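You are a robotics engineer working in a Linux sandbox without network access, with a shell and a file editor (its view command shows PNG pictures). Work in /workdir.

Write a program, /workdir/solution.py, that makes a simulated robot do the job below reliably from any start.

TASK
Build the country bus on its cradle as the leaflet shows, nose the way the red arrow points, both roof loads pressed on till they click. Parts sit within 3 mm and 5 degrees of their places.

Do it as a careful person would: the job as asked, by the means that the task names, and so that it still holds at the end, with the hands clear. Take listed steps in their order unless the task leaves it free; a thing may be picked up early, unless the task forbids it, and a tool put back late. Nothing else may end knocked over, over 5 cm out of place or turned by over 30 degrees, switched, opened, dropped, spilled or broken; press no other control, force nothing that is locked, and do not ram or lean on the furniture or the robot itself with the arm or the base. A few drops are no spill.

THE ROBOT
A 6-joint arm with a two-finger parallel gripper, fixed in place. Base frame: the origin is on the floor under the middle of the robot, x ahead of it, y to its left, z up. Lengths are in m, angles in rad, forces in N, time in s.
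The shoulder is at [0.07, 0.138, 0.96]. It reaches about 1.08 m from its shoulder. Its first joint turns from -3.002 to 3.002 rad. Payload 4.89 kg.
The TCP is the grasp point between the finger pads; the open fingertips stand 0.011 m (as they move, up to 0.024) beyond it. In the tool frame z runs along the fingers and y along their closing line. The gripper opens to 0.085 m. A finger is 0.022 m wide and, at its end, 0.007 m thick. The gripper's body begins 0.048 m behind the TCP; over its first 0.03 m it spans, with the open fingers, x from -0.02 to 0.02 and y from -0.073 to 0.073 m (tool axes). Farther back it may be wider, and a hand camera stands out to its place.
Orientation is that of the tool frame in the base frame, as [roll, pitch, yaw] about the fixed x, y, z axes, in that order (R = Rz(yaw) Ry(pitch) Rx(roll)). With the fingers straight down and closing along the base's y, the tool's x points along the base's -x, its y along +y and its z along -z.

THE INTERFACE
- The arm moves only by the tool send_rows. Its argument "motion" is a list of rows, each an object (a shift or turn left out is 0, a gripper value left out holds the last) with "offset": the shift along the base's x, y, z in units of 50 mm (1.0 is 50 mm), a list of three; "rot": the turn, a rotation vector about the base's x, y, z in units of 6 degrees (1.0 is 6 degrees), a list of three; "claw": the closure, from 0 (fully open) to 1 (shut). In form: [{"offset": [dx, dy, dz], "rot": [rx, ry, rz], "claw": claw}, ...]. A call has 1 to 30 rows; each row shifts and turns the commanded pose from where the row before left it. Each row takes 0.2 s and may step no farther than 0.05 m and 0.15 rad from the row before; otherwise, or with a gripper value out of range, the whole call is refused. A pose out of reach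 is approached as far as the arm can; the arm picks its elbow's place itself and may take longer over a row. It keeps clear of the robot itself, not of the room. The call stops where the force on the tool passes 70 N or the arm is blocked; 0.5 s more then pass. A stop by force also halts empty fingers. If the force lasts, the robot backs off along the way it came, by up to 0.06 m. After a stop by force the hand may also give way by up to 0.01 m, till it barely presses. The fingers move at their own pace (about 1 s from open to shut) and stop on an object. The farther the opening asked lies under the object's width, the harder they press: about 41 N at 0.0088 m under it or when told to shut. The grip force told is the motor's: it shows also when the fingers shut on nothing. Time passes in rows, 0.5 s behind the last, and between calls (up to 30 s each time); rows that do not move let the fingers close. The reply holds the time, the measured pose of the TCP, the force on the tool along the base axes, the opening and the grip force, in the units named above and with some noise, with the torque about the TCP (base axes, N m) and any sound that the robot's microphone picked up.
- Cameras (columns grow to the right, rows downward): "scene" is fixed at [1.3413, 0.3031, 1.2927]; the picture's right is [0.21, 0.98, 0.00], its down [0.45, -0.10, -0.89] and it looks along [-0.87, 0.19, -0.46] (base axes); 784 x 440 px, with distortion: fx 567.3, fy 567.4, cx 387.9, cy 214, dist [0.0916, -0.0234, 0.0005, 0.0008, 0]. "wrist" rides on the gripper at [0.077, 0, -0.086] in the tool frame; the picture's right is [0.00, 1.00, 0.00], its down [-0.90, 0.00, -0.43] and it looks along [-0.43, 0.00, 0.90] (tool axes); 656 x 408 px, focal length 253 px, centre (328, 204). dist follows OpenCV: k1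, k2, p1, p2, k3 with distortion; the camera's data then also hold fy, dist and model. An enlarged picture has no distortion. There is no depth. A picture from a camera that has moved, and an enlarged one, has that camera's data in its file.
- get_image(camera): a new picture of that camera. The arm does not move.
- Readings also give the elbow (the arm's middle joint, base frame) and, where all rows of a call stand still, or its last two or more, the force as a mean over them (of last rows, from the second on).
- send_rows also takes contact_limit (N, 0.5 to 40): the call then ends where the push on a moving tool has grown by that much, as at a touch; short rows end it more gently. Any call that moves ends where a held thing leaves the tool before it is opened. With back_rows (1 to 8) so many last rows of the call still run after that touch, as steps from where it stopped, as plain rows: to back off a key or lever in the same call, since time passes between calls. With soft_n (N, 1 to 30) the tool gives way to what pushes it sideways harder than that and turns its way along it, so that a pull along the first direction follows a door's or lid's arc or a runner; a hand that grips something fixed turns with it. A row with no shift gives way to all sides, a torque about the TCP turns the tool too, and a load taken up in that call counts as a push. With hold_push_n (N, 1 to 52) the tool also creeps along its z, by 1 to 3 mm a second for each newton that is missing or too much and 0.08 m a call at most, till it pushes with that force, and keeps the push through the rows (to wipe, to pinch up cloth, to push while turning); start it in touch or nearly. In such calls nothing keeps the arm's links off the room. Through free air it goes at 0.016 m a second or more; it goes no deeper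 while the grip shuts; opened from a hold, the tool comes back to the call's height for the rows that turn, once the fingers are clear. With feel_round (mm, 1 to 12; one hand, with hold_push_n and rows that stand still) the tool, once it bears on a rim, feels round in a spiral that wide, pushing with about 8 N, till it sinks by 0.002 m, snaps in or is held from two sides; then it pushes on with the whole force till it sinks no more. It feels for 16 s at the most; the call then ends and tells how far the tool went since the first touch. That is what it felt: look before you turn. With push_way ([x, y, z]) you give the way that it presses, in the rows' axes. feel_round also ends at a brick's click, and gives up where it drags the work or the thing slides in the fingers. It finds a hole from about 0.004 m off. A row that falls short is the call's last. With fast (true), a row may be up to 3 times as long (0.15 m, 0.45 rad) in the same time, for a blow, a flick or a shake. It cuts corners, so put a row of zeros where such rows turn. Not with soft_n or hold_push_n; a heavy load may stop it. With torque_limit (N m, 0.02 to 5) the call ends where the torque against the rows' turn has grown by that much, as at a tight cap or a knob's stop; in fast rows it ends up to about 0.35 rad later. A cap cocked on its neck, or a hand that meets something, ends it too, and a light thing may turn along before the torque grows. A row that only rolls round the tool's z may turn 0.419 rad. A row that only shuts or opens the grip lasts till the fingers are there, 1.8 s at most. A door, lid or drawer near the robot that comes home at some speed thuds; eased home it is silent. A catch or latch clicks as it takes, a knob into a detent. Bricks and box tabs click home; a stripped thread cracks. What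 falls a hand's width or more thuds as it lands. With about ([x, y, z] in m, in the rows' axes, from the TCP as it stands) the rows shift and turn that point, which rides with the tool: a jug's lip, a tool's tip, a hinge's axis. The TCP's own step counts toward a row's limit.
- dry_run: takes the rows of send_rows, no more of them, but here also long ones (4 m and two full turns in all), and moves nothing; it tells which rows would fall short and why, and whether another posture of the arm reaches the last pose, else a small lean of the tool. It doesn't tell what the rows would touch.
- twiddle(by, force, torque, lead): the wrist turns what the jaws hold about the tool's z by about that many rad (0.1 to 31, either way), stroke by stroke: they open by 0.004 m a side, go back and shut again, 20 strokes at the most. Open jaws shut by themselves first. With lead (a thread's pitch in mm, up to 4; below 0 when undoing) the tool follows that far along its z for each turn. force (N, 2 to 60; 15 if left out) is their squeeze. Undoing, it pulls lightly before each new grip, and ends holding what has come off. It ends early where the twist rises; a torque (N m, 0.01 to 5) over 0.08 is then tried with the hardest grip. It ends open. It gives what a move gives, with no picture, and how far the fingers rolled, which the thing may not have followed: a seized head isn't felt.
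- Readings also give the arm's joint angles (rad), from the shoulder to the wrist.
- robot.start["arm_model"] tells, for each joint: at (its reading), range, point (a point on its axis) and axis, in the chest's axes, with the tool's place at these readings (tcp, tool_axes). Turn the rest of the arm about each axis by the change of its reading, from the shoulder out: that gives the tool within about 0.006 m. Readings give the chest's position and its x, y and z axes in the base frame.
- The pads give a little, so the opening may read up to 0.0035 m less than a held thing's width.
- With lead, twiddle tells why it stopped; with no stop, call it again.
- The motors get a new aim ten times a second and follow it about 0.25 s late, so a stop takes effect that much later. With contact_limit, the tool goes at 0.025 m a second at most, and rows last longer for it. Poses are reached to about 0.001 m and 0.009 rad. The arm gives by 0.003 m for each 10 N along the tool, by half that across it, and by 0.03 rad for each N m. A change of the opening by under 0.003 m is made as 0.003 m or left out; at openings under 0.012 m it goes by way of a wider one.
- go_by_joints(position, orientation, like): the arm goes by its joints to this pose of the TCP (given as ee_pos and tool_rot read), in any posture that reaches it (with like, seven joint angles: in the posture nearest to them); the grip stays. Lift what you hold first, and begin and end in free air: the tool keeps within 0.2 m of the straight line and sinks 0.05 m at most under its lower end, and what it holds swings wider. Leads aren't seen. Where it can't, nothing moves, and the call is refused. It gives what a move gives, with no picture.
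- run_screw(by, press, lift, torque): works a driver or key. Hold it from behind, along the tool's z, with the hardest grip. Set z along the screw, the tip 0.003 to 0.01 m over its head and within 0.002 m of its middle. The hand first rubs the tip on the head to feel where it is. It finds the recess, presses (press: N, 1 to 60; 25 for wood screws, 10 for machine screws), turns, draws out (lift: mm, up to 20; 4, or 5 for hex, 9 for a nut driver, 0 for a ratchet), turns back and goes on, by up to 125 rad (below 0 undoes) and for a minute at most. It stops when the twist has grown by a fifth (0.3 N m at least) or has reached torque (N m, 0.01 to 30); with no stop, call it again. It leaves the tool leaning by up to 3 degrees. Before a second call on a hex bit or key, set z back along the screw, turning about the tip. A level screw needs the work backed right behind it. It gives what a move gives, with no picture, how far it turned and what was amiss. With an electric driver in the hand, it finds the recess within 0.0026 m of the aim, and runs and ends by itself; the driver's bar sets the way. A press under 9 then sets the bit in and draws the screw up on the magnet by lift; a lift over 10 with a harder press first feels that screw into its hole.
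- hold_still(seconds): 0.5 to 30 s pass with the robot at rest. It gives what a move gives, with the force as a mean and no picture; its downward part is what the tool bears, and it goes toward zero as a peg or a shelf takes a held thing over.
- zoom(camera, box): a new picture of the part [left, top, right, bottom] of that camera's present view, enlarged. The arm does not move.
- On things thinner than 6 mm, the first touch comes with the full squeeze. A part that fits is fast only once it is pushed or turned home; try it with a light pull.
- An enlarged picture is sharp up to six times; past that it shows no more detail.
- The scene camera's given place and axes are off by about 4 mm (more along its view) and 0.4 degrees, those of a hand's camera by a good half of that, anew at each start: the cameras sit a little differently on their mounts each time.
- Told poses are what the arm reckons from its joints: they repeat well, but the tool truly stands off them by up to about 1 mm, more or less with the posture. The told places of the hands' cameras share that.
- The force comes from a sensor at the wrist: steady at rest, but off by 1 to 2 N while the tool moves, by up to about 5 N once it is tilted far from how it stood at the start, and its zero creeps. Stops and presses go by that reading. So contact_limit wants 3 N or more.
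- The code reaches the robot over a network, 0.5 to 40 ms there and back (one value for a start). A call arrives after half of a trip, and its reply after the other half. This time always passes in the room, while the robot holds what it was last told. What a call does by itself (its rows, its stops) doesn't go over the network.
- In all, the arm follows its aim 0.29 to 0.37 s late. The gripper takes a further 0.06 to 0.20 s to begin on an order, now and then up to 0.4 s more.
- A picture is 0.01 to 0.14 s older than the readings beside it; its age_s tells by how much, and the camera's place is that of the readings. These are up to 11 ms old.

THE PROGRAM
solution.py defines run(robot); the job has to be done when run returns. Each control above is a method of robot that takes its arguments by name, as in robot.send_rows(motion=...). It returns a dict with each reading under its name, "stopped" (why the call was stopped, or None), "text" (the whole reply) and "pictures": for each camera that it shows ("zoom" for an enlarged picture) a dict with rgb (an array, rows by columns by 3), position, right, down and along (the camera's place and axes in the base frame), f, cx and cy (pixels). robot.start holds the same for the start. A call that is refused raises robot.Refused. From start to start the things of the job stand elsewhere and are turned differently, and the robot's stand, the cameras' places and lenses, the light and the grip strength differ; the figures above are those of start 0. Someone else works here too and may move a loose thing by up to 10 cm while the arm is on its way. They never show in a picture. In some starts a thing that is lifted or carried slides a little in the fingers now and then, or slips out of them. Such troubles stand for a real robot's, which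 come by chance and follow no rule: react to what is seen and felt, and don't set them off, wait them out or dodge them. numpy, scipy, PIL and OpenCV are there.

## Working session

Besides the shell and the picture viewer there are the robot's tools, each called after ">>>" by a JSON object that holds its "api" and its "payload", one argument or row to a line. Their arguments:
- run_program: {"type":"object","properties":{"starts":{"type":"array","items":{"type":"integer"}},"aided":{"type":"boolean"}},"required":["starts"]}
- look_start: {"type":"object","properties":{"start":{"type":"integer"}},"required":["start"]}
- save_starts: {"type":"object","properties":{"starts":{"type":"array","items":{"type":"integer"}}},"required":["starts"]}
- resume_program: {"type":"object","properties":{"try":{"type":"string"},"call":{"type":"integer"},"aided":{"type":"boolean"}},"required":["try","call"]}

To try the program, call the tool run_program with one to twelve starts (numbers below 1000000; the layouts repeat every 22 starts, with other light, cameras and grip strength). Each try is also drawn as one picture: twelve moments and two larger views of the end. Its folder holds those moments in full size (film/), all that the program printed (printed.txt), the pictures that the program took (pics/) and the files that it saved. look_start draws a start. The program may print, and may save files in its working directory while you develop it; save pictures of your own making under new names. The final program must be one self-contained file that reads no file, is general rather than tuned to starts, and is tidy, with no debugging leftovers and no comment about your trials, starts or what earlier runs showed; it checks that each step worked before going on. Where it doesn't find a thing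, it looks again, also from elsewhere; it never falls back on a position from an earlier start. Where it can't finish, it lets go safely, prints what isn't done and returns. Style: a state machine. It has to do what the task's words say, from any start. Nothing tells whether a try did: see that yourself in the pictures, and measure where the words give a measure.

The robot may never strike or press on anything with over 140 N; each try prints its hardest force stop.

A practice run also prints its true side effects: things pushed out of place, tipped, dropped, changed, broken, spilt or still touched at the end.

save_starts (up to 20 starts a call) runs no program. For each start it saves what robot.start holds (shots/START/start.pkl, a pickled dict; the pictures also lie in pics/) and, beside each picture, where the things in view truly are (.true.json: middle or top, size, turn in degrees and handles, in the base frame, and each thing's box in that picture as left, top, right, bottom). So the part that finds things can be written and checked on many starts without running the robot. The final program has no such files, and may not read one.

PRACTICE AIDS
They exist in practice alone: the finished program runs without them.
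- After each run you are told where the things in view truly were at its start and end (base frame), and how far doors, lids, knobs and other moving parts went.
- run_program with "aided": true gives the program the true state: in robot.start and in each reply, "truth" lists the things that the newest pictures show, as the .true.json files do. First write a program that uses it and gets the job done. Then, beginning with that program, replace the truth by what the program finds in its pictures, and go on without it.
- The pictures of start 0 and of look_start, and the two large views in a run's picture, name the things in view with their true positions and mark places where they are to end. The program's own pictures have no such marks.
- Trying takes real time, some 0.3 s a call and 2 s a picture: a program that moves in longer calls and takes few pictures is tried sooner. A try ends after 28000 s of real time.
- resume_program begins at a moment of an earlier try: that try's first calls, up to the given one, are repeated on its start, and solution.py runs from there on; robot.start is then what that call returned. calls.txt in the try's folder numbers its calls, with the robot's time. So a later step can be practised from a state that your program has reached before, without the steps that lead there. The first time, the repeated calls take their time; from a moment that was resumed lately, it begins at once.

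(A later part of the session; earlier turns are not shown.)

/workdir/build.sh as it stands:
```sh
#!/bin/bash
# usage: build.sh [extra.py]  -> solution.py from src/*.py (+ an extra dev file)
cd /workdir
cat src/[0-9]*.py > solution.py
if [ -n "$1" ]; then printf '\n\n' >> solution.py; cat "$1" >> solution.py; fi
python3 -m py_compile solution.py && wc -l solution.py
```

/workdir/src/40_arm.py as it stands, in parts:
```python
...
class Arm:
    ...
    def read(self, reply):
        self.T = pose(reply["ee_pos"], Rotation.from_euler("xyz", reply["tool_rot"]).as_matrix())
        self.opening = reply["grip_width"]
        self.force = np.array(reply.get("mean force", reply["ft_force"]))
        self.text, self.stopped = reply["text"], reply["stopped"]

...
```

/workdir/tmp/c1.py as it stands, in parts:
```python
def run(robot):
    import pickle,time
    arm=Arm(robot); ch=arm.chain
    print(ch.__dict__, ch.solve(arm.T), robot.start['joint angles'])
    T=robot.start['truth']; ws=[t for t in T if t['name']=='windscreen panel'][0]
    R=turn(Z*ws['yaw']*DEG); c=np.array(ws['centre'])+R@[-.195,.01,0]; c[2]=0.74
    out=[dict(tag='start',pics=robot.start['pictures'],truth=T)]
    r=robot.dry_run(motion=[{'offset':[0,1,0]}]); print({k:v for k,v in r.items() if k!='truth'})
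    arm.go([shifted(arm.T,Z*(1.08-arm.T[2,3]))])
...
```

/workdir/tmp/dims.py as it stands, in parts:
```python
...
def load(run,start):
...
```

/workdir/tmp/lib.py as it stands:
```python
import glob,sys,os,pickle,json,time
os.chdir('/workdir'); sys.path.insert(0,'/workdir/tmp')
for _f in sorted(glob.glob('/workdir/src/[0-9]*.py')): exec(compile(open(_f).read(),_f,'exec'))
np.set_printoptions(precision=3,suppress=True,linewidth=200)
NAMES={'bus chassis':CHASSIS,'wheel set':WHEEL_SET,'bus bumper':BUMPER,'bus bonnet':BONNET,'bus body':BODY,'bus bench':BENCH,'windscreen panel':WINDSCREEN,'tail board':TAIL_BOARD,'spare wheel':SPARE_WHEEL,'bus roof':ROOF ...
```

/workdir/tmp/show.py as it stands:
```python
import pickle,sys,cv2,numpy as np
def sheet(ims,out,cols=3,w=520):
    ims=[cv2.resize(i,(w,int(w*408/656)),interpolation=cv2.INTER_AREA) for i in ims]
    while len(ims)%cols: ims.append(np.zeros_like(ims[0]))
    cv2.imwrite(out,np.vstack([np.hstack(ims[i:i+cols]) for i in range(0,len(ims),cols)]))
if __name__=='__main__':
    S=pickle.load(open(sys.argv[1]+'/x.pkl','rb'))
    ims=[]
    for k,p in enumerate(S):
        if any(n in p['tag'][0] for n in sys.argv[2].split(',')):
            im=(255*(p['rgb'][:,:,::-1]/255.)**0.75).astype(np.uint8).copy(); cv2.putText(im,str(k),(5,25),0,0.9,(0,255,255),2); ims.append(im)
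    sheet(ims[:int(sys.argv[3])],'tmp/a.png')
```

>>> {"api": "run_program", "payload": {
  "starts": [19,12],
  "aided": true
}}

```text
start 19: the program ran to its end; ended at 35 s after 62 calls; force stops 0; side effects: none; picture: runs/011_start19/film.png
truly, at the start (base frame, m): bus chassis middle [0.357, 0.514, 0.759], turned -2.0 degrees; wheel set middle [0.215, 0.445, 0.76], turned 65.0 degrees; wheel set middle [0.163, 0.728, 0.76], turned -90.0 degrees; bus bumper middle [0.232, 0.731, 0.747], turned 16.0 degrees; bus bonnet middle [0.122, 0.554, 0.754], turned 173.0 degrees; bus body middle [0.731, 0.812, 0.755], turned -58.0 degrees; bus bench middle [0.712, 0.469, 0.761], turned 124.0 degrees; bus bench middle [0.374, 0.722, 0.761], turned 138.0 degrees; bus bench middle [0.343, 0.379, 0.761], turned -3.0 degrees; windscreen panel middle [0.523, 0.615, 0.78], turned 0.0 degrees; tail board middle [0.536, 0.533, 0.774], turned 152.0 degrees; spare wheel middle [0.481, 0.739, 0.755], turned 45.0 degrees; bus roof middle [0.033, 0.702, 0.753], turned 102.0 degrees; toy milk churn middle [0.553, 0.416, 0.753], turned 147.0 degrees; toy coffee sack middle [0.753, 0.61, 0.757], turned 121.0 degrees
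truly, at the end (base frame, m): bus chassis middle [0.357, 0.514, 0.759], turned -2.0 degrees; wheel set middle [0.215, 0.445, 0.76], turned 65.0 degrees; wheel set middle [0.163, 0.728, 0.76], turned -90.0 degrees; bus bumper middle [0.232, 0.731, 0.747], turned 16.0 degrees; bus bonnet middle [0.122, 0.554, 0.754], turned 173.0 degrees; bus body middle [0.731, 0.812, 0.755], turned -58.0 degrees; bus bench middle [0.712, 0.469, 0.761], turned 124.0 degrees; bus bench middle [0.374, 0.722, 0.761], turned 138.0 degrees; bus bench middle [0.343, 0.379, 0.761], turned -3.0 degrees; windscreen panel middle [0.523, 0.615, 0.78], turned 0.0 degrees; tail board middle [0.536, 0.533, 0.774], turned 152.0 degrees; spare wheel middle [0.481, 0.739, 0.755], turned 45.0 degrees; bus roof middle [0.033, 0.702, 0.753], turned 102.0 degrees; toy milk churn middle [0.553, 0.416, 0.753], turned 147.0 degrees; toy coffee sack middle [0.753, 0.61, 0.757], turned 121.0 degrees; lacquer tin middle [0.855, 0.7, 0.771], turned 0.0 degrees
{'base': array([ 6.01e-02, -2.40e-05,  9.60e-01]), 'ranges': array([[-2.96706,  2.96706],
       [-1.65806,  1.95477],
       [ 0.03491,  2.86234],
       [-1.15192,  4.76475],
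       [-2.96706,  2.96706],
       [-3.05433,  3.05433]]), 'side': np.float64(0.1340123314419696), 'elbow_side': np.float64(0.007014751122359992), 'upper': 0.42503607920155456, 'fore': 0.3920675592179166, 'wrist': 0.0999195011887211, 'flange': np.float64(0.24201036846928722)} (array([0.88267919, 0.06296322, 1.79934252, 1.86326199, 1.57259952,
       0.88227139]), np.float64(0.649998374242697), array([[0.07166616, 0.02508915, 1.38419386],
       [0.31015711, 0.31516217, 1.27151432],
       [0.2120587 , 0.39581628, 1.27151432],
       [0.27551594, 0.47299838, 1.27160986],
       [0.27565595, 0.47296993, 1.20161001]])) [0.883, 0.063, 0.0, 1.799, 1.862, 1.571, 0.883]
{'stopped': None, 'text': 'every row is in reach', 'every row is in reach': '', 'pictures': {}}
0 0.0 -5.0 [0.688      0.49781631 1.06361626]
  q [ 0.525  0.954  0.352  1.258  1.646 -1.044] : [0.525, 0.955, 0.0, 0.353, 1.258, 1.646, -1.044] 3.2
  q [ 0.525  0.768  0.693  1.413  1.646 -1.044] : [0.525, 0.768, 0.0, 0.693, 1.414, 1.646, -1.044] 1.0
1 0.0 -5.0 [0.358      0.49781631 1.06361626]
  q [ 0.815  0.269  1.453  1.662  1.632 -0.752] : [0.815, 0.269, 0.0, 1.452, 1.66, 1.632, -0.752] 2.5
  q [ 0.836  0.186  1.554  1.68   1.63  -0.731] : [0.836, 0.187, 0.0, 1.553, 1.679, 1.632, -0.731] 0.9
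2 0.0 -5.0 [0.028      0.49781631 1.06361626]
  q [ 1.344  0.06   1.692  1.67   1.593 -0.223] : [1.344, 0.061, 0.0, 1.691, 1.669, 1.593, -0.223] 3.2
  q [ 1.405  0.017  1.736  1.67   1.588 -0.163] : [1.405, 0.017, 0.0, 1.735, 1.669, 1.588, -0.164] 0.8
3 0.0 -5.0 [0.028      0.79781631 1.06361626]
  q [ 1.426  0.93   0.386  1.226  1.585 -0.148] : [1.426, 0.93, 0.0, 0.384, 1.225, 1.585, -0.15] 2.2
  q [ 1.466  0.833  0.564  1.307  1.581 -0.109] : [1.466, 0.833, 0.0, 0.564, 1.307, 1.581, -0.11] 0.9
4 0.0 0.0 [0.358      0.76864798 1.07      ]
  q [ 1.027  1.     0.254  1.252  1.573 -0.544] : [1.026, 1.004, 0.0, 0.248, 1.248, 1.573, -0.545] 2.9
  q [ 1.05   0.818  0.597  1.417  1.57  -0.52 ] : [1.051, 0.819, 0.0, 0.595, 1.415, 1.571, -0.52] 0.9
5 345.0 20.0 [0.65217746 0.63130848 1.10152199]
  q [ 0.589  0.838  0.582  1.685  1.344 -0.695] : [0.59, 0.838, 0.0, 0.581, 1.686, 1.344, -0.693] 2.8
  q [ 0.608  0.708  0.812  1.79   1.35  -0.676] : [0.607, 0.709, 0.0, 0.81, 1.789, 1.349, -0.675] 0.9

start 12: the program ran to its end; ended at 36 s after 62 calls; force stops 0; side effects: none; picture: runs/011_start12/film.png
truly, at the start (base frame, m): bus chassis middle [0.695, -0.332, 0.759], turned 94.0 degrees; wheel set middle [0.425, -0.379, 0.76], turned -107.0 degrees; wheel set middle [0.383, -0.293, 0.76], turned -48.0 degrees; bus bumper middle [0.654, 0.037, 0.747], turned -106.0 degrees; bus bonnet middle [0.382, -0.029, 0.754], turned -67.0 degrees; bus body middle [0.576, -0.753, 0.755], turned -162.0 degrees; bus bench middle [0.4, -0.497, 0.761], turned 11.0 degrees; bus bench middle [0.338, -0.575, 0.761], turned 61.0 degrees; bus bench middle [0.429, -0.586, 0.761], turned -79.0 degrees; windscreen panel middle [0.565, -0.523, 0.78], turned -90.0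 degrees; tail board middle [0.648, -0.534, 0.774], turned -45.0 degrees; spare wheel middle [0.828, -0.628, 0.755], turned 10.0 degrees; bus roof middle [0.668, -0.098, 0.753], turned 128.0 degrees; toy milk churn middle [0.411, -0.664, 0.753], turned 19.0 degrees; toy coffee sack middle [0.712, -0.534, 0.757], turned 1.0 degrees
truly, at the end (base frame, m): bus chassis middle [0.695, -0.332, 0.759], turned 94.0 degrees; wheel set middle [0.425, -0.379, 0.76], turned -107.0 degrees; wheel set middle [0.383, -0.293, 0.76], turned -48.0 degrees; bus bumper middle [0.654, 0.037, 0.747], turned -106.0 degrees; bus bonnet middle [0.382, -0.029, 0.754], turned -67.0 degrees; bus body middle [0.576, -0.753, 0.755], turned -162.0 degrees; bus bench middle [0.4, -0.497, 0.761], turned 11.0 degrees; bus bench middle [0.338, -0.575, 0.761], turned 61.0 degrees; bus bench middle [0.429, -0.586, 0.761], turned -79.0 degrees; windscreen panel middle [0.565, -0.523, 0.78], turned -90.0 degrees; tail board middle [0.648, -0.534, 0.774], turned -45.0 degrees; spare wheel middle [0.828, -0.628, 0.755], turned 10.0 degrees; bus roof middle [0.668, -0.098, 0.753], turned 128.0 degrees; toy milk churn middle [0.411, -0.664, 0.753], turned 19.0 degrees; toy coffee sack middle [0.712, -0.534, 0.757], turned 1.0 degrees; lacquer tin middle [0.65, -0.855, 0.771], turned -90.0 degrees
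5.99e-02, 1.24e-04, 9.60e-01]), 'ranges': array([[-2.96706,  2.96706],
       [-1.65806,  1.95477],
       [ 0.03491,  2.86234],
       [-1.15192,  4.76475],
       [-2.96706,  2.96706],
       [-3.05433,  3.05433]]), 'side': np.float64(0.13401298144207366), 'elbow_side': np.float64(0.0069915211186432), 'upper': 0.42503722014093337, 'fore': 0.3919947727809914, 'wrist': 0.0999458024095779, 'flange': np.float64(0.2419902669231965)} (array([-1.07867281, -0.15206294,  1.87466368,  1.72296006,  1.57098823,
       -1.08026549]), np.float64(0.6499999815874759), array([[ 0.03564069,  0.06017079,  1.38013258],
       [ 0.21872759, -0.2813335 ,  1.32085433],
       [ 0.33067561, -0.22131605,  1.32085433],
       [ 0.37789984, -0.30940143,  1.32089025],
       [ 0.37789989, -0.30942994,  1.25089025]])) [-1.079, -0.152, 0.0, 1.874, 1.723, 1.571, -1.08]
{'stopped': None, 'text': 'every row is in reach', 'every row is in reach': '', 'pictures': {}}
0 0.0 -5.0 [ 0.44781631 -0.688       1.06361626]
  q [-1.197  0.87   0.511  1.347  1.656 -1.197] : [-1.197, 0.869, 0.0, 0.515, 1.349, 1.658, -1.197] 2.6
  q [-1.204  0.713  0.79   1.472  1.657 -1.205] : [-1.204, 0.712, 0.0, 0.791, 1.471, 1.658, -1.204] 0.9
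1 0.0 -5.0 [ 0.44781631 -0.358       1.06361626]
  q [-0.973  0.145  1.606  1.699  1.641 -0.973] : [-0.974, 0.143, 0.0, 1.607, 1.7, 1.641, -0.972] 2.2
  q [-0.967  0.052  1.71   1.714  1.639 -0.958] : [-0.967, 0.052, 0.0, 1.71, 1.714, 1.639, -0.958] 0.9
2 0.0 -5.0 [ 0.44781631 -0.028       1.06361626]
  q [-0.432 -0.208  1.941  1.656  1.607 -0.431] : [-0.431, -0.208, 0.0, 1.941, 1.655, 1.607, -0.431] 3.5
  q [-0.37  -0.268  1.984  1.637  1.602 -0.37 ] : [-0.37, -0.269, 0.0, 1.984, 1.637, 1.602, -0.37] 0.9
3 0.0 -5.0 [ 0.74781631 -0.028       1.06361626]
  q [-0.25   0.533  1.072  1.523  1.592 -0.25 ] : [-0.25, 0.534, 0.0, 1.072, 1.522, 1.592, -0.25] 2.3
  q [-0.207  0.48   1.152  1.542  1.588 -0.208] : [-0.208, 0.478, 0.0, 1.152, 1.541, 1.588, -0.208] 1.0
4 0.0 -5.0 [ 0.74781631 -0.358       1.06361626]
  q [-0.647  0.836  0.564  1.326  1.624 -0.647] : [-0.648, 0.836, 0.0, 0.564, 1.326, 1.623, -0.646] 3.1
  q [-0.627  0.703  0.798  1.434  1.621 -0.626] : [-0.627, 0.703, 0.0, 0.798, 1.435, 1.621, -0.627] 0.9
5 345.0 14.999999999999998 [ 0.62096784 -0.66280416  1.09285945]
  q [-1.082  0.977  0.305  1.462  1.384 -0.804] : [-1.082, 0.972, 0.0, 0.314, 1.466, 1.384, -0.805] 2.8
  q [-1.07   0.788  0.657  1.626  1.386 -0.794] : [-1.07, 0.787, 0.0, 0.66, 1.628, 1.386, -0.794] 0.9
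```

```bash
cd /workdir && sed -i 's/^def run(robot):/def run(robot):\n    print=lambda *a:None/' tmp/c1.py && ./build.sh tmp/c1.py && cat > tmp/v1.py <<'E'
exec(open('/workdir/tmp/lib.py').read())
from show import sheet
D=pickle.load(open(sys.argv[1]+'/x.pkl','rb'))
sheet([d['wide']['rgb'][:,:,::-1] for d in D[2::2]],'tmp/a.png',2,656)
d=D[int(sys.argv[2])]
sheet([t['rgb'][:,:,::-1] for b,t in d['tiles']],'tmp/b.png',3,656)
for b,t in d['tiles']: print(b,t['f'],t['cx'],t['cy'],t['rgb'].shape,np.median(t['rgb'].reshape(-1,3),0))
E
python3 tmp/v1.py runs/011_start19 10
```

```text
910 solution.py
[0.0, 0, 218.66666666666666, 136] 759.9 983.9 611.9 (408, 656, 3) [170. 161. 154.]
[218.66666666666666, 0, 437.3333333333333, 136] 760.0 328.0 612.0 (408, 656, 3) [177. 150. 113.]
[437.3333333333333, 0, 656.0, 136] 759.9 -327.9 611.9 (408, 656, 3) [144. 133. 124.]
[0.0, 136, 218.66666666666666, 272] 759.9 983.9 204.0 (408, 656, 3) [186. 179. 174.]
[218.66666666666666, 136, 437.3333333333333, 272] 760.0 328.0 204.0 (408, 656, 3) [162. 153. 146.]
[437.3333333333333, 136, 656.0, 272] 759.9 -327.9 204.0 (408, 656, 3) [146. 136. 128.]
```

>>> {"api": "run_program", "payload": {
  "starts": [2,4,7,14,16,18,21,28],
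  "aided": true
}}

```text
start 2: the program ran to its end; ended at 37 s after 62 calls; force stops 0; side effects: none; picture: runs/012_start2/film.png
truly, at the start (base frame, m): bus chassis middle [0.434, 0.373, 0.759], turned 16.0 degrees; wheel set middle [0.376, 0.658, 0.76], turned -110.0 degrees; wheel set middle [0.292, 0.702, 0.76], turned 37.0 degrees; bus bumper middle [0.274, 0.439, 0.747], turned 16.0 degrees; bus bonnet middle [0.115, 0.653, 0.754], turned 113.0 degrees; bus body middle [0.777, 0.513, 0.755], turned 84.0 degrees; bus bench middle [0.652, 0.734, 0.761], turned -140.0 degrees; bus bench middle [0.56, 0.662, 0.761], turned 180.0 degrees; bus bench middle [0.657, 0.353, 0.761], turned 58.0 degrees; windscreen panel middle [0.573, 0.565, 0.78], turned 0.0 degrees; tail board middle [0.61, 0.481, 0.774], turned 92.0 degrees; spare wheel middle [0.675, 0.495, 0.746], turned -30.0 degrees; bus roof middle [0.066, 0.442, 0.753], turned -92.0 degrees; toy milk churn middle [0.523, 0.465, 0.753], turned 131.0 degrees; toy coffee sack middle [0.78, 0.651, 0.757], turned -94.0 degrees
truly, at the end (base frame, m): bus chassis middle [0.434, 0.373, 0.759], turned 16.0 degrees; wheel set middle [0.376, 0.658, 0.76], turned -110.0 degrees; wheel set middle [0.292, 0.702, 0.76], turned 37.0 degrees; bus bumper middle [0.274, 0.439, 0.747], turned 16.0 degrees; bus bonnet middle [0.115, 0.653, 0.754], turned 113.0 degrees; bus body middle [0.777, 0.513, 0.755], turned 84.0 degrees; bus bench middle [0.652, 0.734, 0.761], turned -140.0 degrees; bus bench middle [0.56, 0.662, 0.761], turned 180.0 degrees; bus bench middle [0.657, 0.353, 0.761], turned 58.0 degrees; windscreen panel middle [0.573, 0.565, 0.78], turned 0.0 degrees; tail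 board middle [0.61, 0.481, 0.774], turned 92.0 degrees; spare wheel middle [0.675, 0.495, 0.746], turned -30.0 degrees; bus roof middle [0.066, 0.442, 0.753], turned -92.0 degrees; toy milk churn middle [0.523, 0.465, 0.753], turned 131.0 degrees; toy coffee sack middle [0.78, 0.651, 0.757], turned -94.0 degrees; lacquer tin middle [0.905, 0.65, 0.771], turned 0.0 degrees

start 4: the program ran to its end; ended at 34 s after 62 calls; force stops 0; side effects: none; picture: runs/012_start4/film.png
truly, at the start (base frame, m): bus chassis middle [0.413, 0.47, 0.759], turned 60.0 degrees; wheel set middle [0.264, 0.478, 0.76], turned 116.0 degrees; wheel set middle [0.6, 0.56, 0.76], turned 165.0 degrees; bus bumper middle [0.188, 0.681, 0.747], turned 56.0 degrees; bus bonnet middle [0.049, 0.59, 0.754], turned -8.0 degrees; bus body middle [0.811, 0.556, 0.755], turned -103.0 degrees; bus bench middle [0.692, 0.506, 0.761], turned 26.0 degrees; bus bench middle [0.556, 0.791, 0.761], turned -112.0 degrees; bus bench middle [0.786, 0.718, 0.761], turned 10.0 degrees; windscreen panel middle [0.623, 0.665, 0.78], turned 0.0 degrees; tail board middle [0.672, 0.412, 0.774], turned 128.0 degrees; spare wheel middle [0.621, 0.729, 0.755], turned -126.0 degrees; bus roof middle [0.146, 0.884, 0.753], turned -95.0 degrees; toy milk churn middle [0.518, 0.46, 0.753], turned -80.0 degrees; toy coffee sack middle [0.754, 0.786, 0.757], turned 168.0 degrees
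truly, at the end (base frame, m): bus chassis middle [0.413, 0.47, 0.759], turned 60.0 degrees; wheel set middle [0.264, 0.478, 0.76], turned 116.0 degrees; wheel set middle [0.6, 0.56, 0.76], turned 165.0 degrees; bus bumper middle [0.188, 0.681, 0.747], turned 56.0 degrees; bus bonnet middle [0.049, 0.59, 0.754], turned -8.0 degrees; bus body middle [0.811, 0.556, 0.755], turned -103.0 degrees; bus bench middle [0.692, 0.506, 0.761], turned 26.0 degrees; bus bench middle [0.556, 0.791, 0.761], turned -112.0 degrees; bus bench middle [0.786, 0.718, 0.761], turned 10.0 degrees; windscreen panel middle [0.623, 0.665, 0.78], turned 0.0 degrees; tail board middle [0.672, 0.412, 0.774], turned 128.0 degrees; spare wheel middle [0.621, 0.729, 0.755], turned -126.0 degrees; bus roof middle [0.146, 0.884, 0.753], turned -95.0 degrees; toy milk churn middle [0.518, 0.46, 0.753], turned -80.0 degrees; toy coffee sack middle [0.754, 0.786, 0.757], turned 168.0 degrees; lacquer tin middle [0.965, 0.61, 0.771], turned 0.0 degrees

start 7: the program ran to its end; ended at 35 s after 62 calls; force stops 0; side effects: none; picture: runs/012_start7/film.png
truly, at the start (base frame, m): bus chassis middle [0.332, 0.422, 0.759], turned 1.0 degrees; wheel set middle [0.018, 0.415, 0.76], turned -31.0 degrees; wheel set middle [0.189, 0.532, 0.76], turned 37.0 degrees; bus bumper middle [0.032, 0.755, 0.747], turned 14.0 degrees; bus bonnet middle [0.292, 0.297, 0.754], turned 168.0 degrees; bus body middle [0.802, 0.467, 0.755], turned 93.0 degrees; bus bench middle [0.452, 0.686, 0.761], turned -130.0 degrees; bus bench middle [0.671, 0.836, 0.761], turned 93.0 degrees; bus bench middle [0.53, 0.381, 0.761], turned 37.0 degrees; windscreen panel middle [0.573, 0.565, 0.78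], turned 0.0 degrees; tail board middle [0.678, 0.457, 0.774], turned 121.0 degrees; spare wheel middle [0.612, 0.486, 0.755], turned 157.0 degrees; bus roof middle [0.156, 0.653, 0.753], turned 14.0 degrees; toy milk churn middle [0.556, 0.627, 0.753], turned 91.0 degrees; toy coffee sack middle [0.593, 0.364, 0.757], turned -136.0 degrees
truly, at the end (base frame, m): bus chassis middle [0.332, 0.422, 0.759], turned 1.0 degrees; wheel set middle [0.018, 0.415, 0.76], turned -31.0 degrees; wheel set middle [0.189, 0.532, 0.76], turned 37.0 degrees; bus bumper middle [0.032, 0.755, 0.747], turned 14.0 degrees; bus bonnet middle [0.292, 0.297, 0.754], turned 168.0 degrees; bus body middle [0.802, 0.467, 0.755], turned 93.0 degrees; bus bench middle [0.452, 0.686, 0.761], turned -130.0 degrees; bus bench middle [0.671, 0.836, 0.761], turned 93.0 degrees; bus bench middle [0.53, 0.381, 0.761], turned 37.0 degrees; windscreen panel middle [0.573, 0.565, 0.78], turned 0.0 degrees; tail board middle [0.678, 0.457, 0.774], turned 121.0 degrees; spare wheel middle [0.612, 0.486, 0.755], turned 157.0 degrees; bus roof middle [0.156, 0.653, 0.753], turned 14.0 degrees; toy milk churn middle [0.556, 0.627, 0.753], turned 91.0 degrees; toy coffee sack middle [0.593, 0.364, 0.757], turned -136.0 degrees; lacquer tin middle [0.905, 0.65, 0.771], turned 0.0 degrees

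start 14: the program ran to its end; ended at 35 s after 62 calls; force stops 0; side effects: none; picture: runs/012_start14/film.png
truly, at the start (base frame, m): bus chassis middle [0.298, 0.505, 0.759], turned -164.0 degrees; wheel set middle [0.177, 0.791, 0.76], turned -66.0 degrees; wheel set middle [-0.102, 0.51, 0.76], turned 79.0 degrees; bus bumper middle [0.039, 0.544, 0.747], turned -87.0 degrees; bus bonnet middle [0.135, 0.503, 0.754], turned 176.0 degrees; bus body middle [0.677, 0.786, 0.755], turned 54.0 degrees; bus bench middle [0.462, 0.537, 0.761], turned -34.0 degrees; bus bench middle [0.385, 0.786, 0.761], turned -178.0 degrees; bus bench middle [0.534, 0.784, 0.761], turned 86.0 degrees; windscreen panel middle [0.473, 0.665, 0.78], turned 0.0 degrees; tail board middle [0.448, 0.79, 0.774], turned 123.0 degrees; spare wheel middle [0.656, 0.503, 0.755], turned -144.0 degrees; bus roof middle [0.021, 0.699, 0.753], turned 130.0 degrees; toy milk churn middle [0.561, 0.839, 0.753], turned 121.0 degrees; toy coffee sack middle [0.325, 0.789, 0.757], turned 51.0 degrees
truly, at the end (base frame, m): bus chassis middle [0.298, 0.505, 0.759], turned -164.0 degrees; wheel set middle [0.177, 0.791, 0.76], turned -66.0 degrees; wheel set middle [-0.102, 0.51, 0.76], turned 79.0 degrees; bus bumper middle [0.039, 0.544, 0.747], turned -87.0 degrees; bus bonnet middle [0.135, 0.503, 0.754], turned 176.0 degrees; bus body middle [0.677, 0.786, 0.755], turned 54.0 degrees; bus bench middle [0.462, 0.537, 0.761], turned -34.0 degrees; bus bench middle [0.385, 0.786, 0.761], turned -178.0 degrees; bus bench middle [0.534, 0.784, 0.761], turned 86.0 degrees; windscreen panel middle [0.473, 0.665, 0.78], turned 0.0 degrees; tail board middle [0.448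, 0.79, 0.774], turned 123.0 degrees; spare wheel middle [0.656, 0.503, 0.755], turned -144.0 degrees; bus roof middle [0.021, 0.699, 0.753], turned 130.0 degrees; toy milk churn middle [0.561, 0.839, 0.753], turned 121.0 degrees; toy coffee sack middle [0.325, 0.789, 0.757], turned 51.0 degrees; lacquer tin middle [0.805, 0.75, 0.771], turned 0.0 degrees

start 16: the program ran to its end; ended at 40 s after 63 calls; force stops 0; side effects: none; picture: runs/012_start16/film.png
truly, at the start (base frame, m): bus chassis middle [0.454, 0.473, 0.759], turned 170.0 degrees; wheel set middle [0.223, 0.673, 0.76], turned 133.0 degrees; wheel set middle [0.379, 0.335, 0.76], turned 43.0 degrees; bus bumper middle [0.409, 0.68, 0.747], turned 41.0 degrees; bus bonnet middle [0.264, 0.455, 0.754], turned 92.0 degrees; bus body middle [0.848, 0.455, 0.755], turned -83.0 degrees; bus bench middle [0.712, 0.459, 0.761], turned -150.0 degrees; bus bench middle [0.5, 0.38, 0.761], turned -116.0 degrees; bus bench middle [0.516, 0.693, 0.761], turned 24.0 degrees; windscreen panel middle [0.623, 0.565, 0.78], turned 0.0 degrees; tail board middle [0.672, 0.305, 0.774], turned 6.0 degrees; spare wheel middle [0.582, 0.594, 0.756], turned 90.0 degrees; bus roof middle [0.105, 0.588, 0.753], turned -88.0 degrees; toy milk churn middle [0.67, 0.659, 0.753], turned -80.0 degrees; toy coffee sack middle [0.835, 0.682, 0.757], turned -142.0 degrees; baluster middle [0.018, 0.61, 0.765], turned 0.0 degrees
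truly, at the end (base frame, m): bus chassis middle [0.454, 0.473, 0.759], turned 170.0 degrees; wheel set middle [0.223, 0.673, 0.76], turned 133.0 degrees; wheel set middle [0.379, 0.335, 0.76], turned 43.0 degrees; bus bumper middle [0.409, 0.68, 0.747], turned 41.0 degrees; bus bonnet middle [0.264, 0.455, 0.754], turned 92.0 degrees; bus body middle [0.848, 0.455, 0.755], turned -83.0 degrees; bus bench middle [0.712, 0.459, 0.761], turned -150.0 degrees; bus bench middle [0.5, 0.38, 0.761], turned -116.0 degrees; bus bench middle [0.516, 0.693, 0.761], turned 24.0 degrees; windscreen panel middle [0.623, 0.565, 0.78], turned 0.0 degrees; tail board middle [0.672, 0.305, 0.774], turned 6.0 degrees; spare wheel middle [0.582, 0.594, 0.756], turned 90.0 degrees; bus roof middle [0.105, 0.588, 0.753], turned -88.0 degrees; toy milk churn middle [0.67, 0.659, 0.753], turned -80.0 degrees; toy coffee sack middle [0.835, 0.682, 0.757], turned -142.0 degrees; lacquer tin middle [0.955, 0.65, 0.771], turned 0.0 degrees

start 18: the program ran to its end; ended at 37 s after 62 calls; force stops 0; side effects: none; picture: runs/012_start18/film.png
truly, at the start (base frame, m): bus chassis middle [0.215, 0.567, 0.759], turned -41.0 degrees; wheel set middle [0.064, 0.492, 0.76], turned -65.0 degrees; wheel set middle [0.185, 0.464, 0.76], turned 29.0 degrees; bus bumper middle [0.217, 0.726, 0.747], turned -32.0 degrees; bus bonnet middle [0.008, 0.814, 0.754], turned 94.0 degrees; bus body middle [0.575, 0.219, 0.755], turned 45.0 degrees; bus bench middle [0.701, 0.487, 0.761], turned -96.0 degrees; bus bench middle [0.444, 0.344, 0.761], turned 126.0 degrees; bus bench middle [0.328, 0.44, 0.761], turned -18.0 degrees; windscreen panel middle [0.486, 0.454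, 0.78], turned -45.0 degrees; tail board middle [0.36, 0.211, 0.774], turned 113.0 degrees; spare wheel middle [0.439, 0.617, 0.755], turned 99.0 degrees; bus roof middle [0.19, 0.871, 0.753], turned 60.0 degrees; toy milk churn middle [0.446, 0.185, 0.753], turned -55.0 degrees; toy coffee sack middle [0.411, 0.408, 0.757], turned 98.0 degrees
truly, at the end (base frame, m): bus chassis middle [0.215, 0.567, 0.759], turned -41.0 degrees; wheel set middle [0.064, 0.492, 0.76], turned -65.0 degrees; wheel set middle [0.185, 0.464, 0.76], turned 29.0 degrees; bus bumper middle [0.217, 0.726, 0.747], turned -32.0 degrees; bus bonnet middle [0.008, 0.814, 0.754], turned 94.0 degrees; bus body middle [0.575, 0.219, 0.755], turned 45.0 degrees; bus bench middle [0.701, 0.487, 0.761], turned -96.0 degrees; bus bench middle [0.444, 0.344, 0.761], turned 126.0 degrees; bus bench middle [0.328, 0.44, 0.761], turned -18.0 degrees; windscreen panel middle [0.486, 0.454, 0.78], turned -45.0 degrees; tail board middle [0.36, 0.211, 0.774], turned 113.0 degrees; spare wheel middle [0.439, 0.617, 0.755], turned 99.0 degrees; bus roof middle [0.19, 0.871, 0.753], turned 60.0 degrees; toy milk churn middle [0.446, 0.185, 0.753], turned -55.0 degrees; toy coffee sack middle [0.411, 0.408, 0.757], turned 98.0 degrees; lacquer tin middle [0.781, 0.279, 0.771], turned -45.0 degrees

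start 21: the program ran to its end; ended at 37 s after 63 calls; force stops 0; side effects: none; picture: runs/012_start21/film.png
truly, at the start (base frame, m): bus chassis middle [0.354, 0.559, 0.759], turned 178.0 degrees; wheel set middle [0.436, 0.779, 0.76], turned 154.0 degrees; wheel set middle [0.376, 0.454, 0.76], turned -156.0 degrees; bus bumper middle [0.071, 0.743, 0.747], turned 167.0 degrees; bus bonnet middle [0.176, 0.748, 0.754], turned -171.0 degrees; bus body middle [0.786, 0.654, 0.755], turned 73.0 degrees; bus bench middle [0.582, 0.532, 0.761], turned -88.0 degrees; bus bench middle [0.772, 0.459, 0.761], turned 103.0 degrees; bus bench middle [0.455, 0.472, 0.761], turned 21.0 degrees; windscreen panel middle [0.573, 0.665, 0.78], turned 0.0 degrees; tail board middle [0.672, 0.783, 0.774], turned -148.0 degrees; spare wheel middle [0.564, 0.778, 0.755], turned 84.0 degrees; bus roof middle [0.077, 0.525, 0.753], turned 102.0 degrees; toy milk churn middle [0.324, 0.772, 0.753], turned 44.0 degrees; toy coffee sack middle [0.619, 0.473, 0.757], turned 37.0 degrees; baluster middle [-0.032, 0.71, 0.765], turned 0.0 degrees
truly, at the end (base frame, m): bus chassis middle [0.354, 0.559, 0.759], turned 178.0 degrees; wheel set middle [0.436, 0.779, 0.76], turned 154.0 degrees; wheel set middle [0.376, 0.454, 0.76], turned -156.0 degrees; bus bumper middle [0.071, 0.743, 0.747], turned 167.0 degrees; bus bonnet middle [0.176, 0.748, 0.754], turned -171.0 degrees; bus body middle [0.786, 0.654, 0.755], turned 73.0 degrees; bus bench middle [0.582, 0.532, 0.761], turned -88.0 degrees; bus bench middle [0.772, 0.459, 0.761], turned 103.0 degrees; bus bench middle [0.455, 0.472, 0.761], turned 21.0 degrees; windscreen panel middle [0.573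, 0.665, 0.78], turned 0.0 degrees; tail board middle [0.672, 0.783, 0.774], turned -148.0 degrees; spare wheel middle [0.564, 0.778, 0.755], turned 84.0 degrees; bus roof middle [0.077, 0.525, 0.753], turned 102.0 degrees; toy milk churn middle [0.324, 0.772, 0.753], turned 44.0 degrees; toy coffee sack middle [0.619, 0.473, 0.757], turned 37.0 degrees; lacquer tin middle [0.915, 0.61, 0.771], turned 0.0 degrees

start 28: the program ran to its end; ended at 36 s after 62 calls; force stops 0; side effects: none; picture: runs/012_start28/film.png
truly, at the start (base frame, m): bus chassis middle [0.189, 0.394, 0.759], turned 96.0 degrees; wheel set middle [0.273, 0.391, 0.76], turned 79.0 degrees; wheel set middle [0.056, 0.5, 0.76], turned 88.0 degrees; bus bumper middle [0.048, 0.428, 0.747], turned 76.0 degrees; bus bonnet middle [0.249, 0.756, 0.754], turned -17.0 degrees; bus body middle [0.695, 0.489, 0.755], turned 68.0 degrees; bus bench middle [0.451, 0.398, 0.761], turned 166.0 degrees; bus bench middle [0.575, 0.503, 0.761], turned -91.0 degrees; bus bench middle [0.702, 0.636, 0.761], turned 112.0 degrees; windscreen panel middle [0.473, 0.615, 0.78], turned 0.0 degrees; tail board middle [0.45, 0.73, 0.774], turned 77.0 degrees; spare wheel middle [0.364, 0.784, 0.755], turned -116.0 degrees; bus roof middle [0.03, 0.672, 0.753], turned -35.0 degrees; toy milk churn middle [0.278, 0.512, 0.753], turned -59.0 degrees; toy coffee sack middle [0.392, 0.552, 0.757], turned 60.0 degrees
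truly, at the end (base frame, m): bus chassis middle [0.189, 0.394, 0.759], turned 96.0 degrees; wheel set middle [0.273, 0.391, 0.76], turned 79.0 degrees; wheel set middle [0.056, 0.5, 0.76], turned 88.0 degrees; bus bumper middle [0.048, 0.428, 0.747], turned 76.0 degrees; bus bonnet middle [0.249, 0.756, 0.754], turned -17.0 degrees; bus body middle [0.695, 0.489, 0.755], turned 68.0 degrees; bus bench middle [0.451, 0.398, 0.761], turned 166.0 degrees; bus bench middle [0.575, 0.503, 0.761], turned -91.0 degrees; bus bench middle [0.702, 0.636, 0.761], turned 112.0 degrees; windscreen panel middle [0.473, 0.615, 0.78], turned 0.0 degrees; tail board middle [0.45, 0.73, 0.774], turned 77.0 degrees; spare wheel middle [0.364, 0.784, 0.755], turned -116.0 degrees; bus roof middle [0.03, 0.672, 0.753], turned -35.0 degrees; toy milk churn middle [0.278, 0.512, 0.753], turned -59.0 degrees; toy coffee sack middle [0.392, 0.552, 0.757], turned 60.0 degrees; lacquer tin middle [0.805, 0.7, 0.771], turned 0.0 degrees
```

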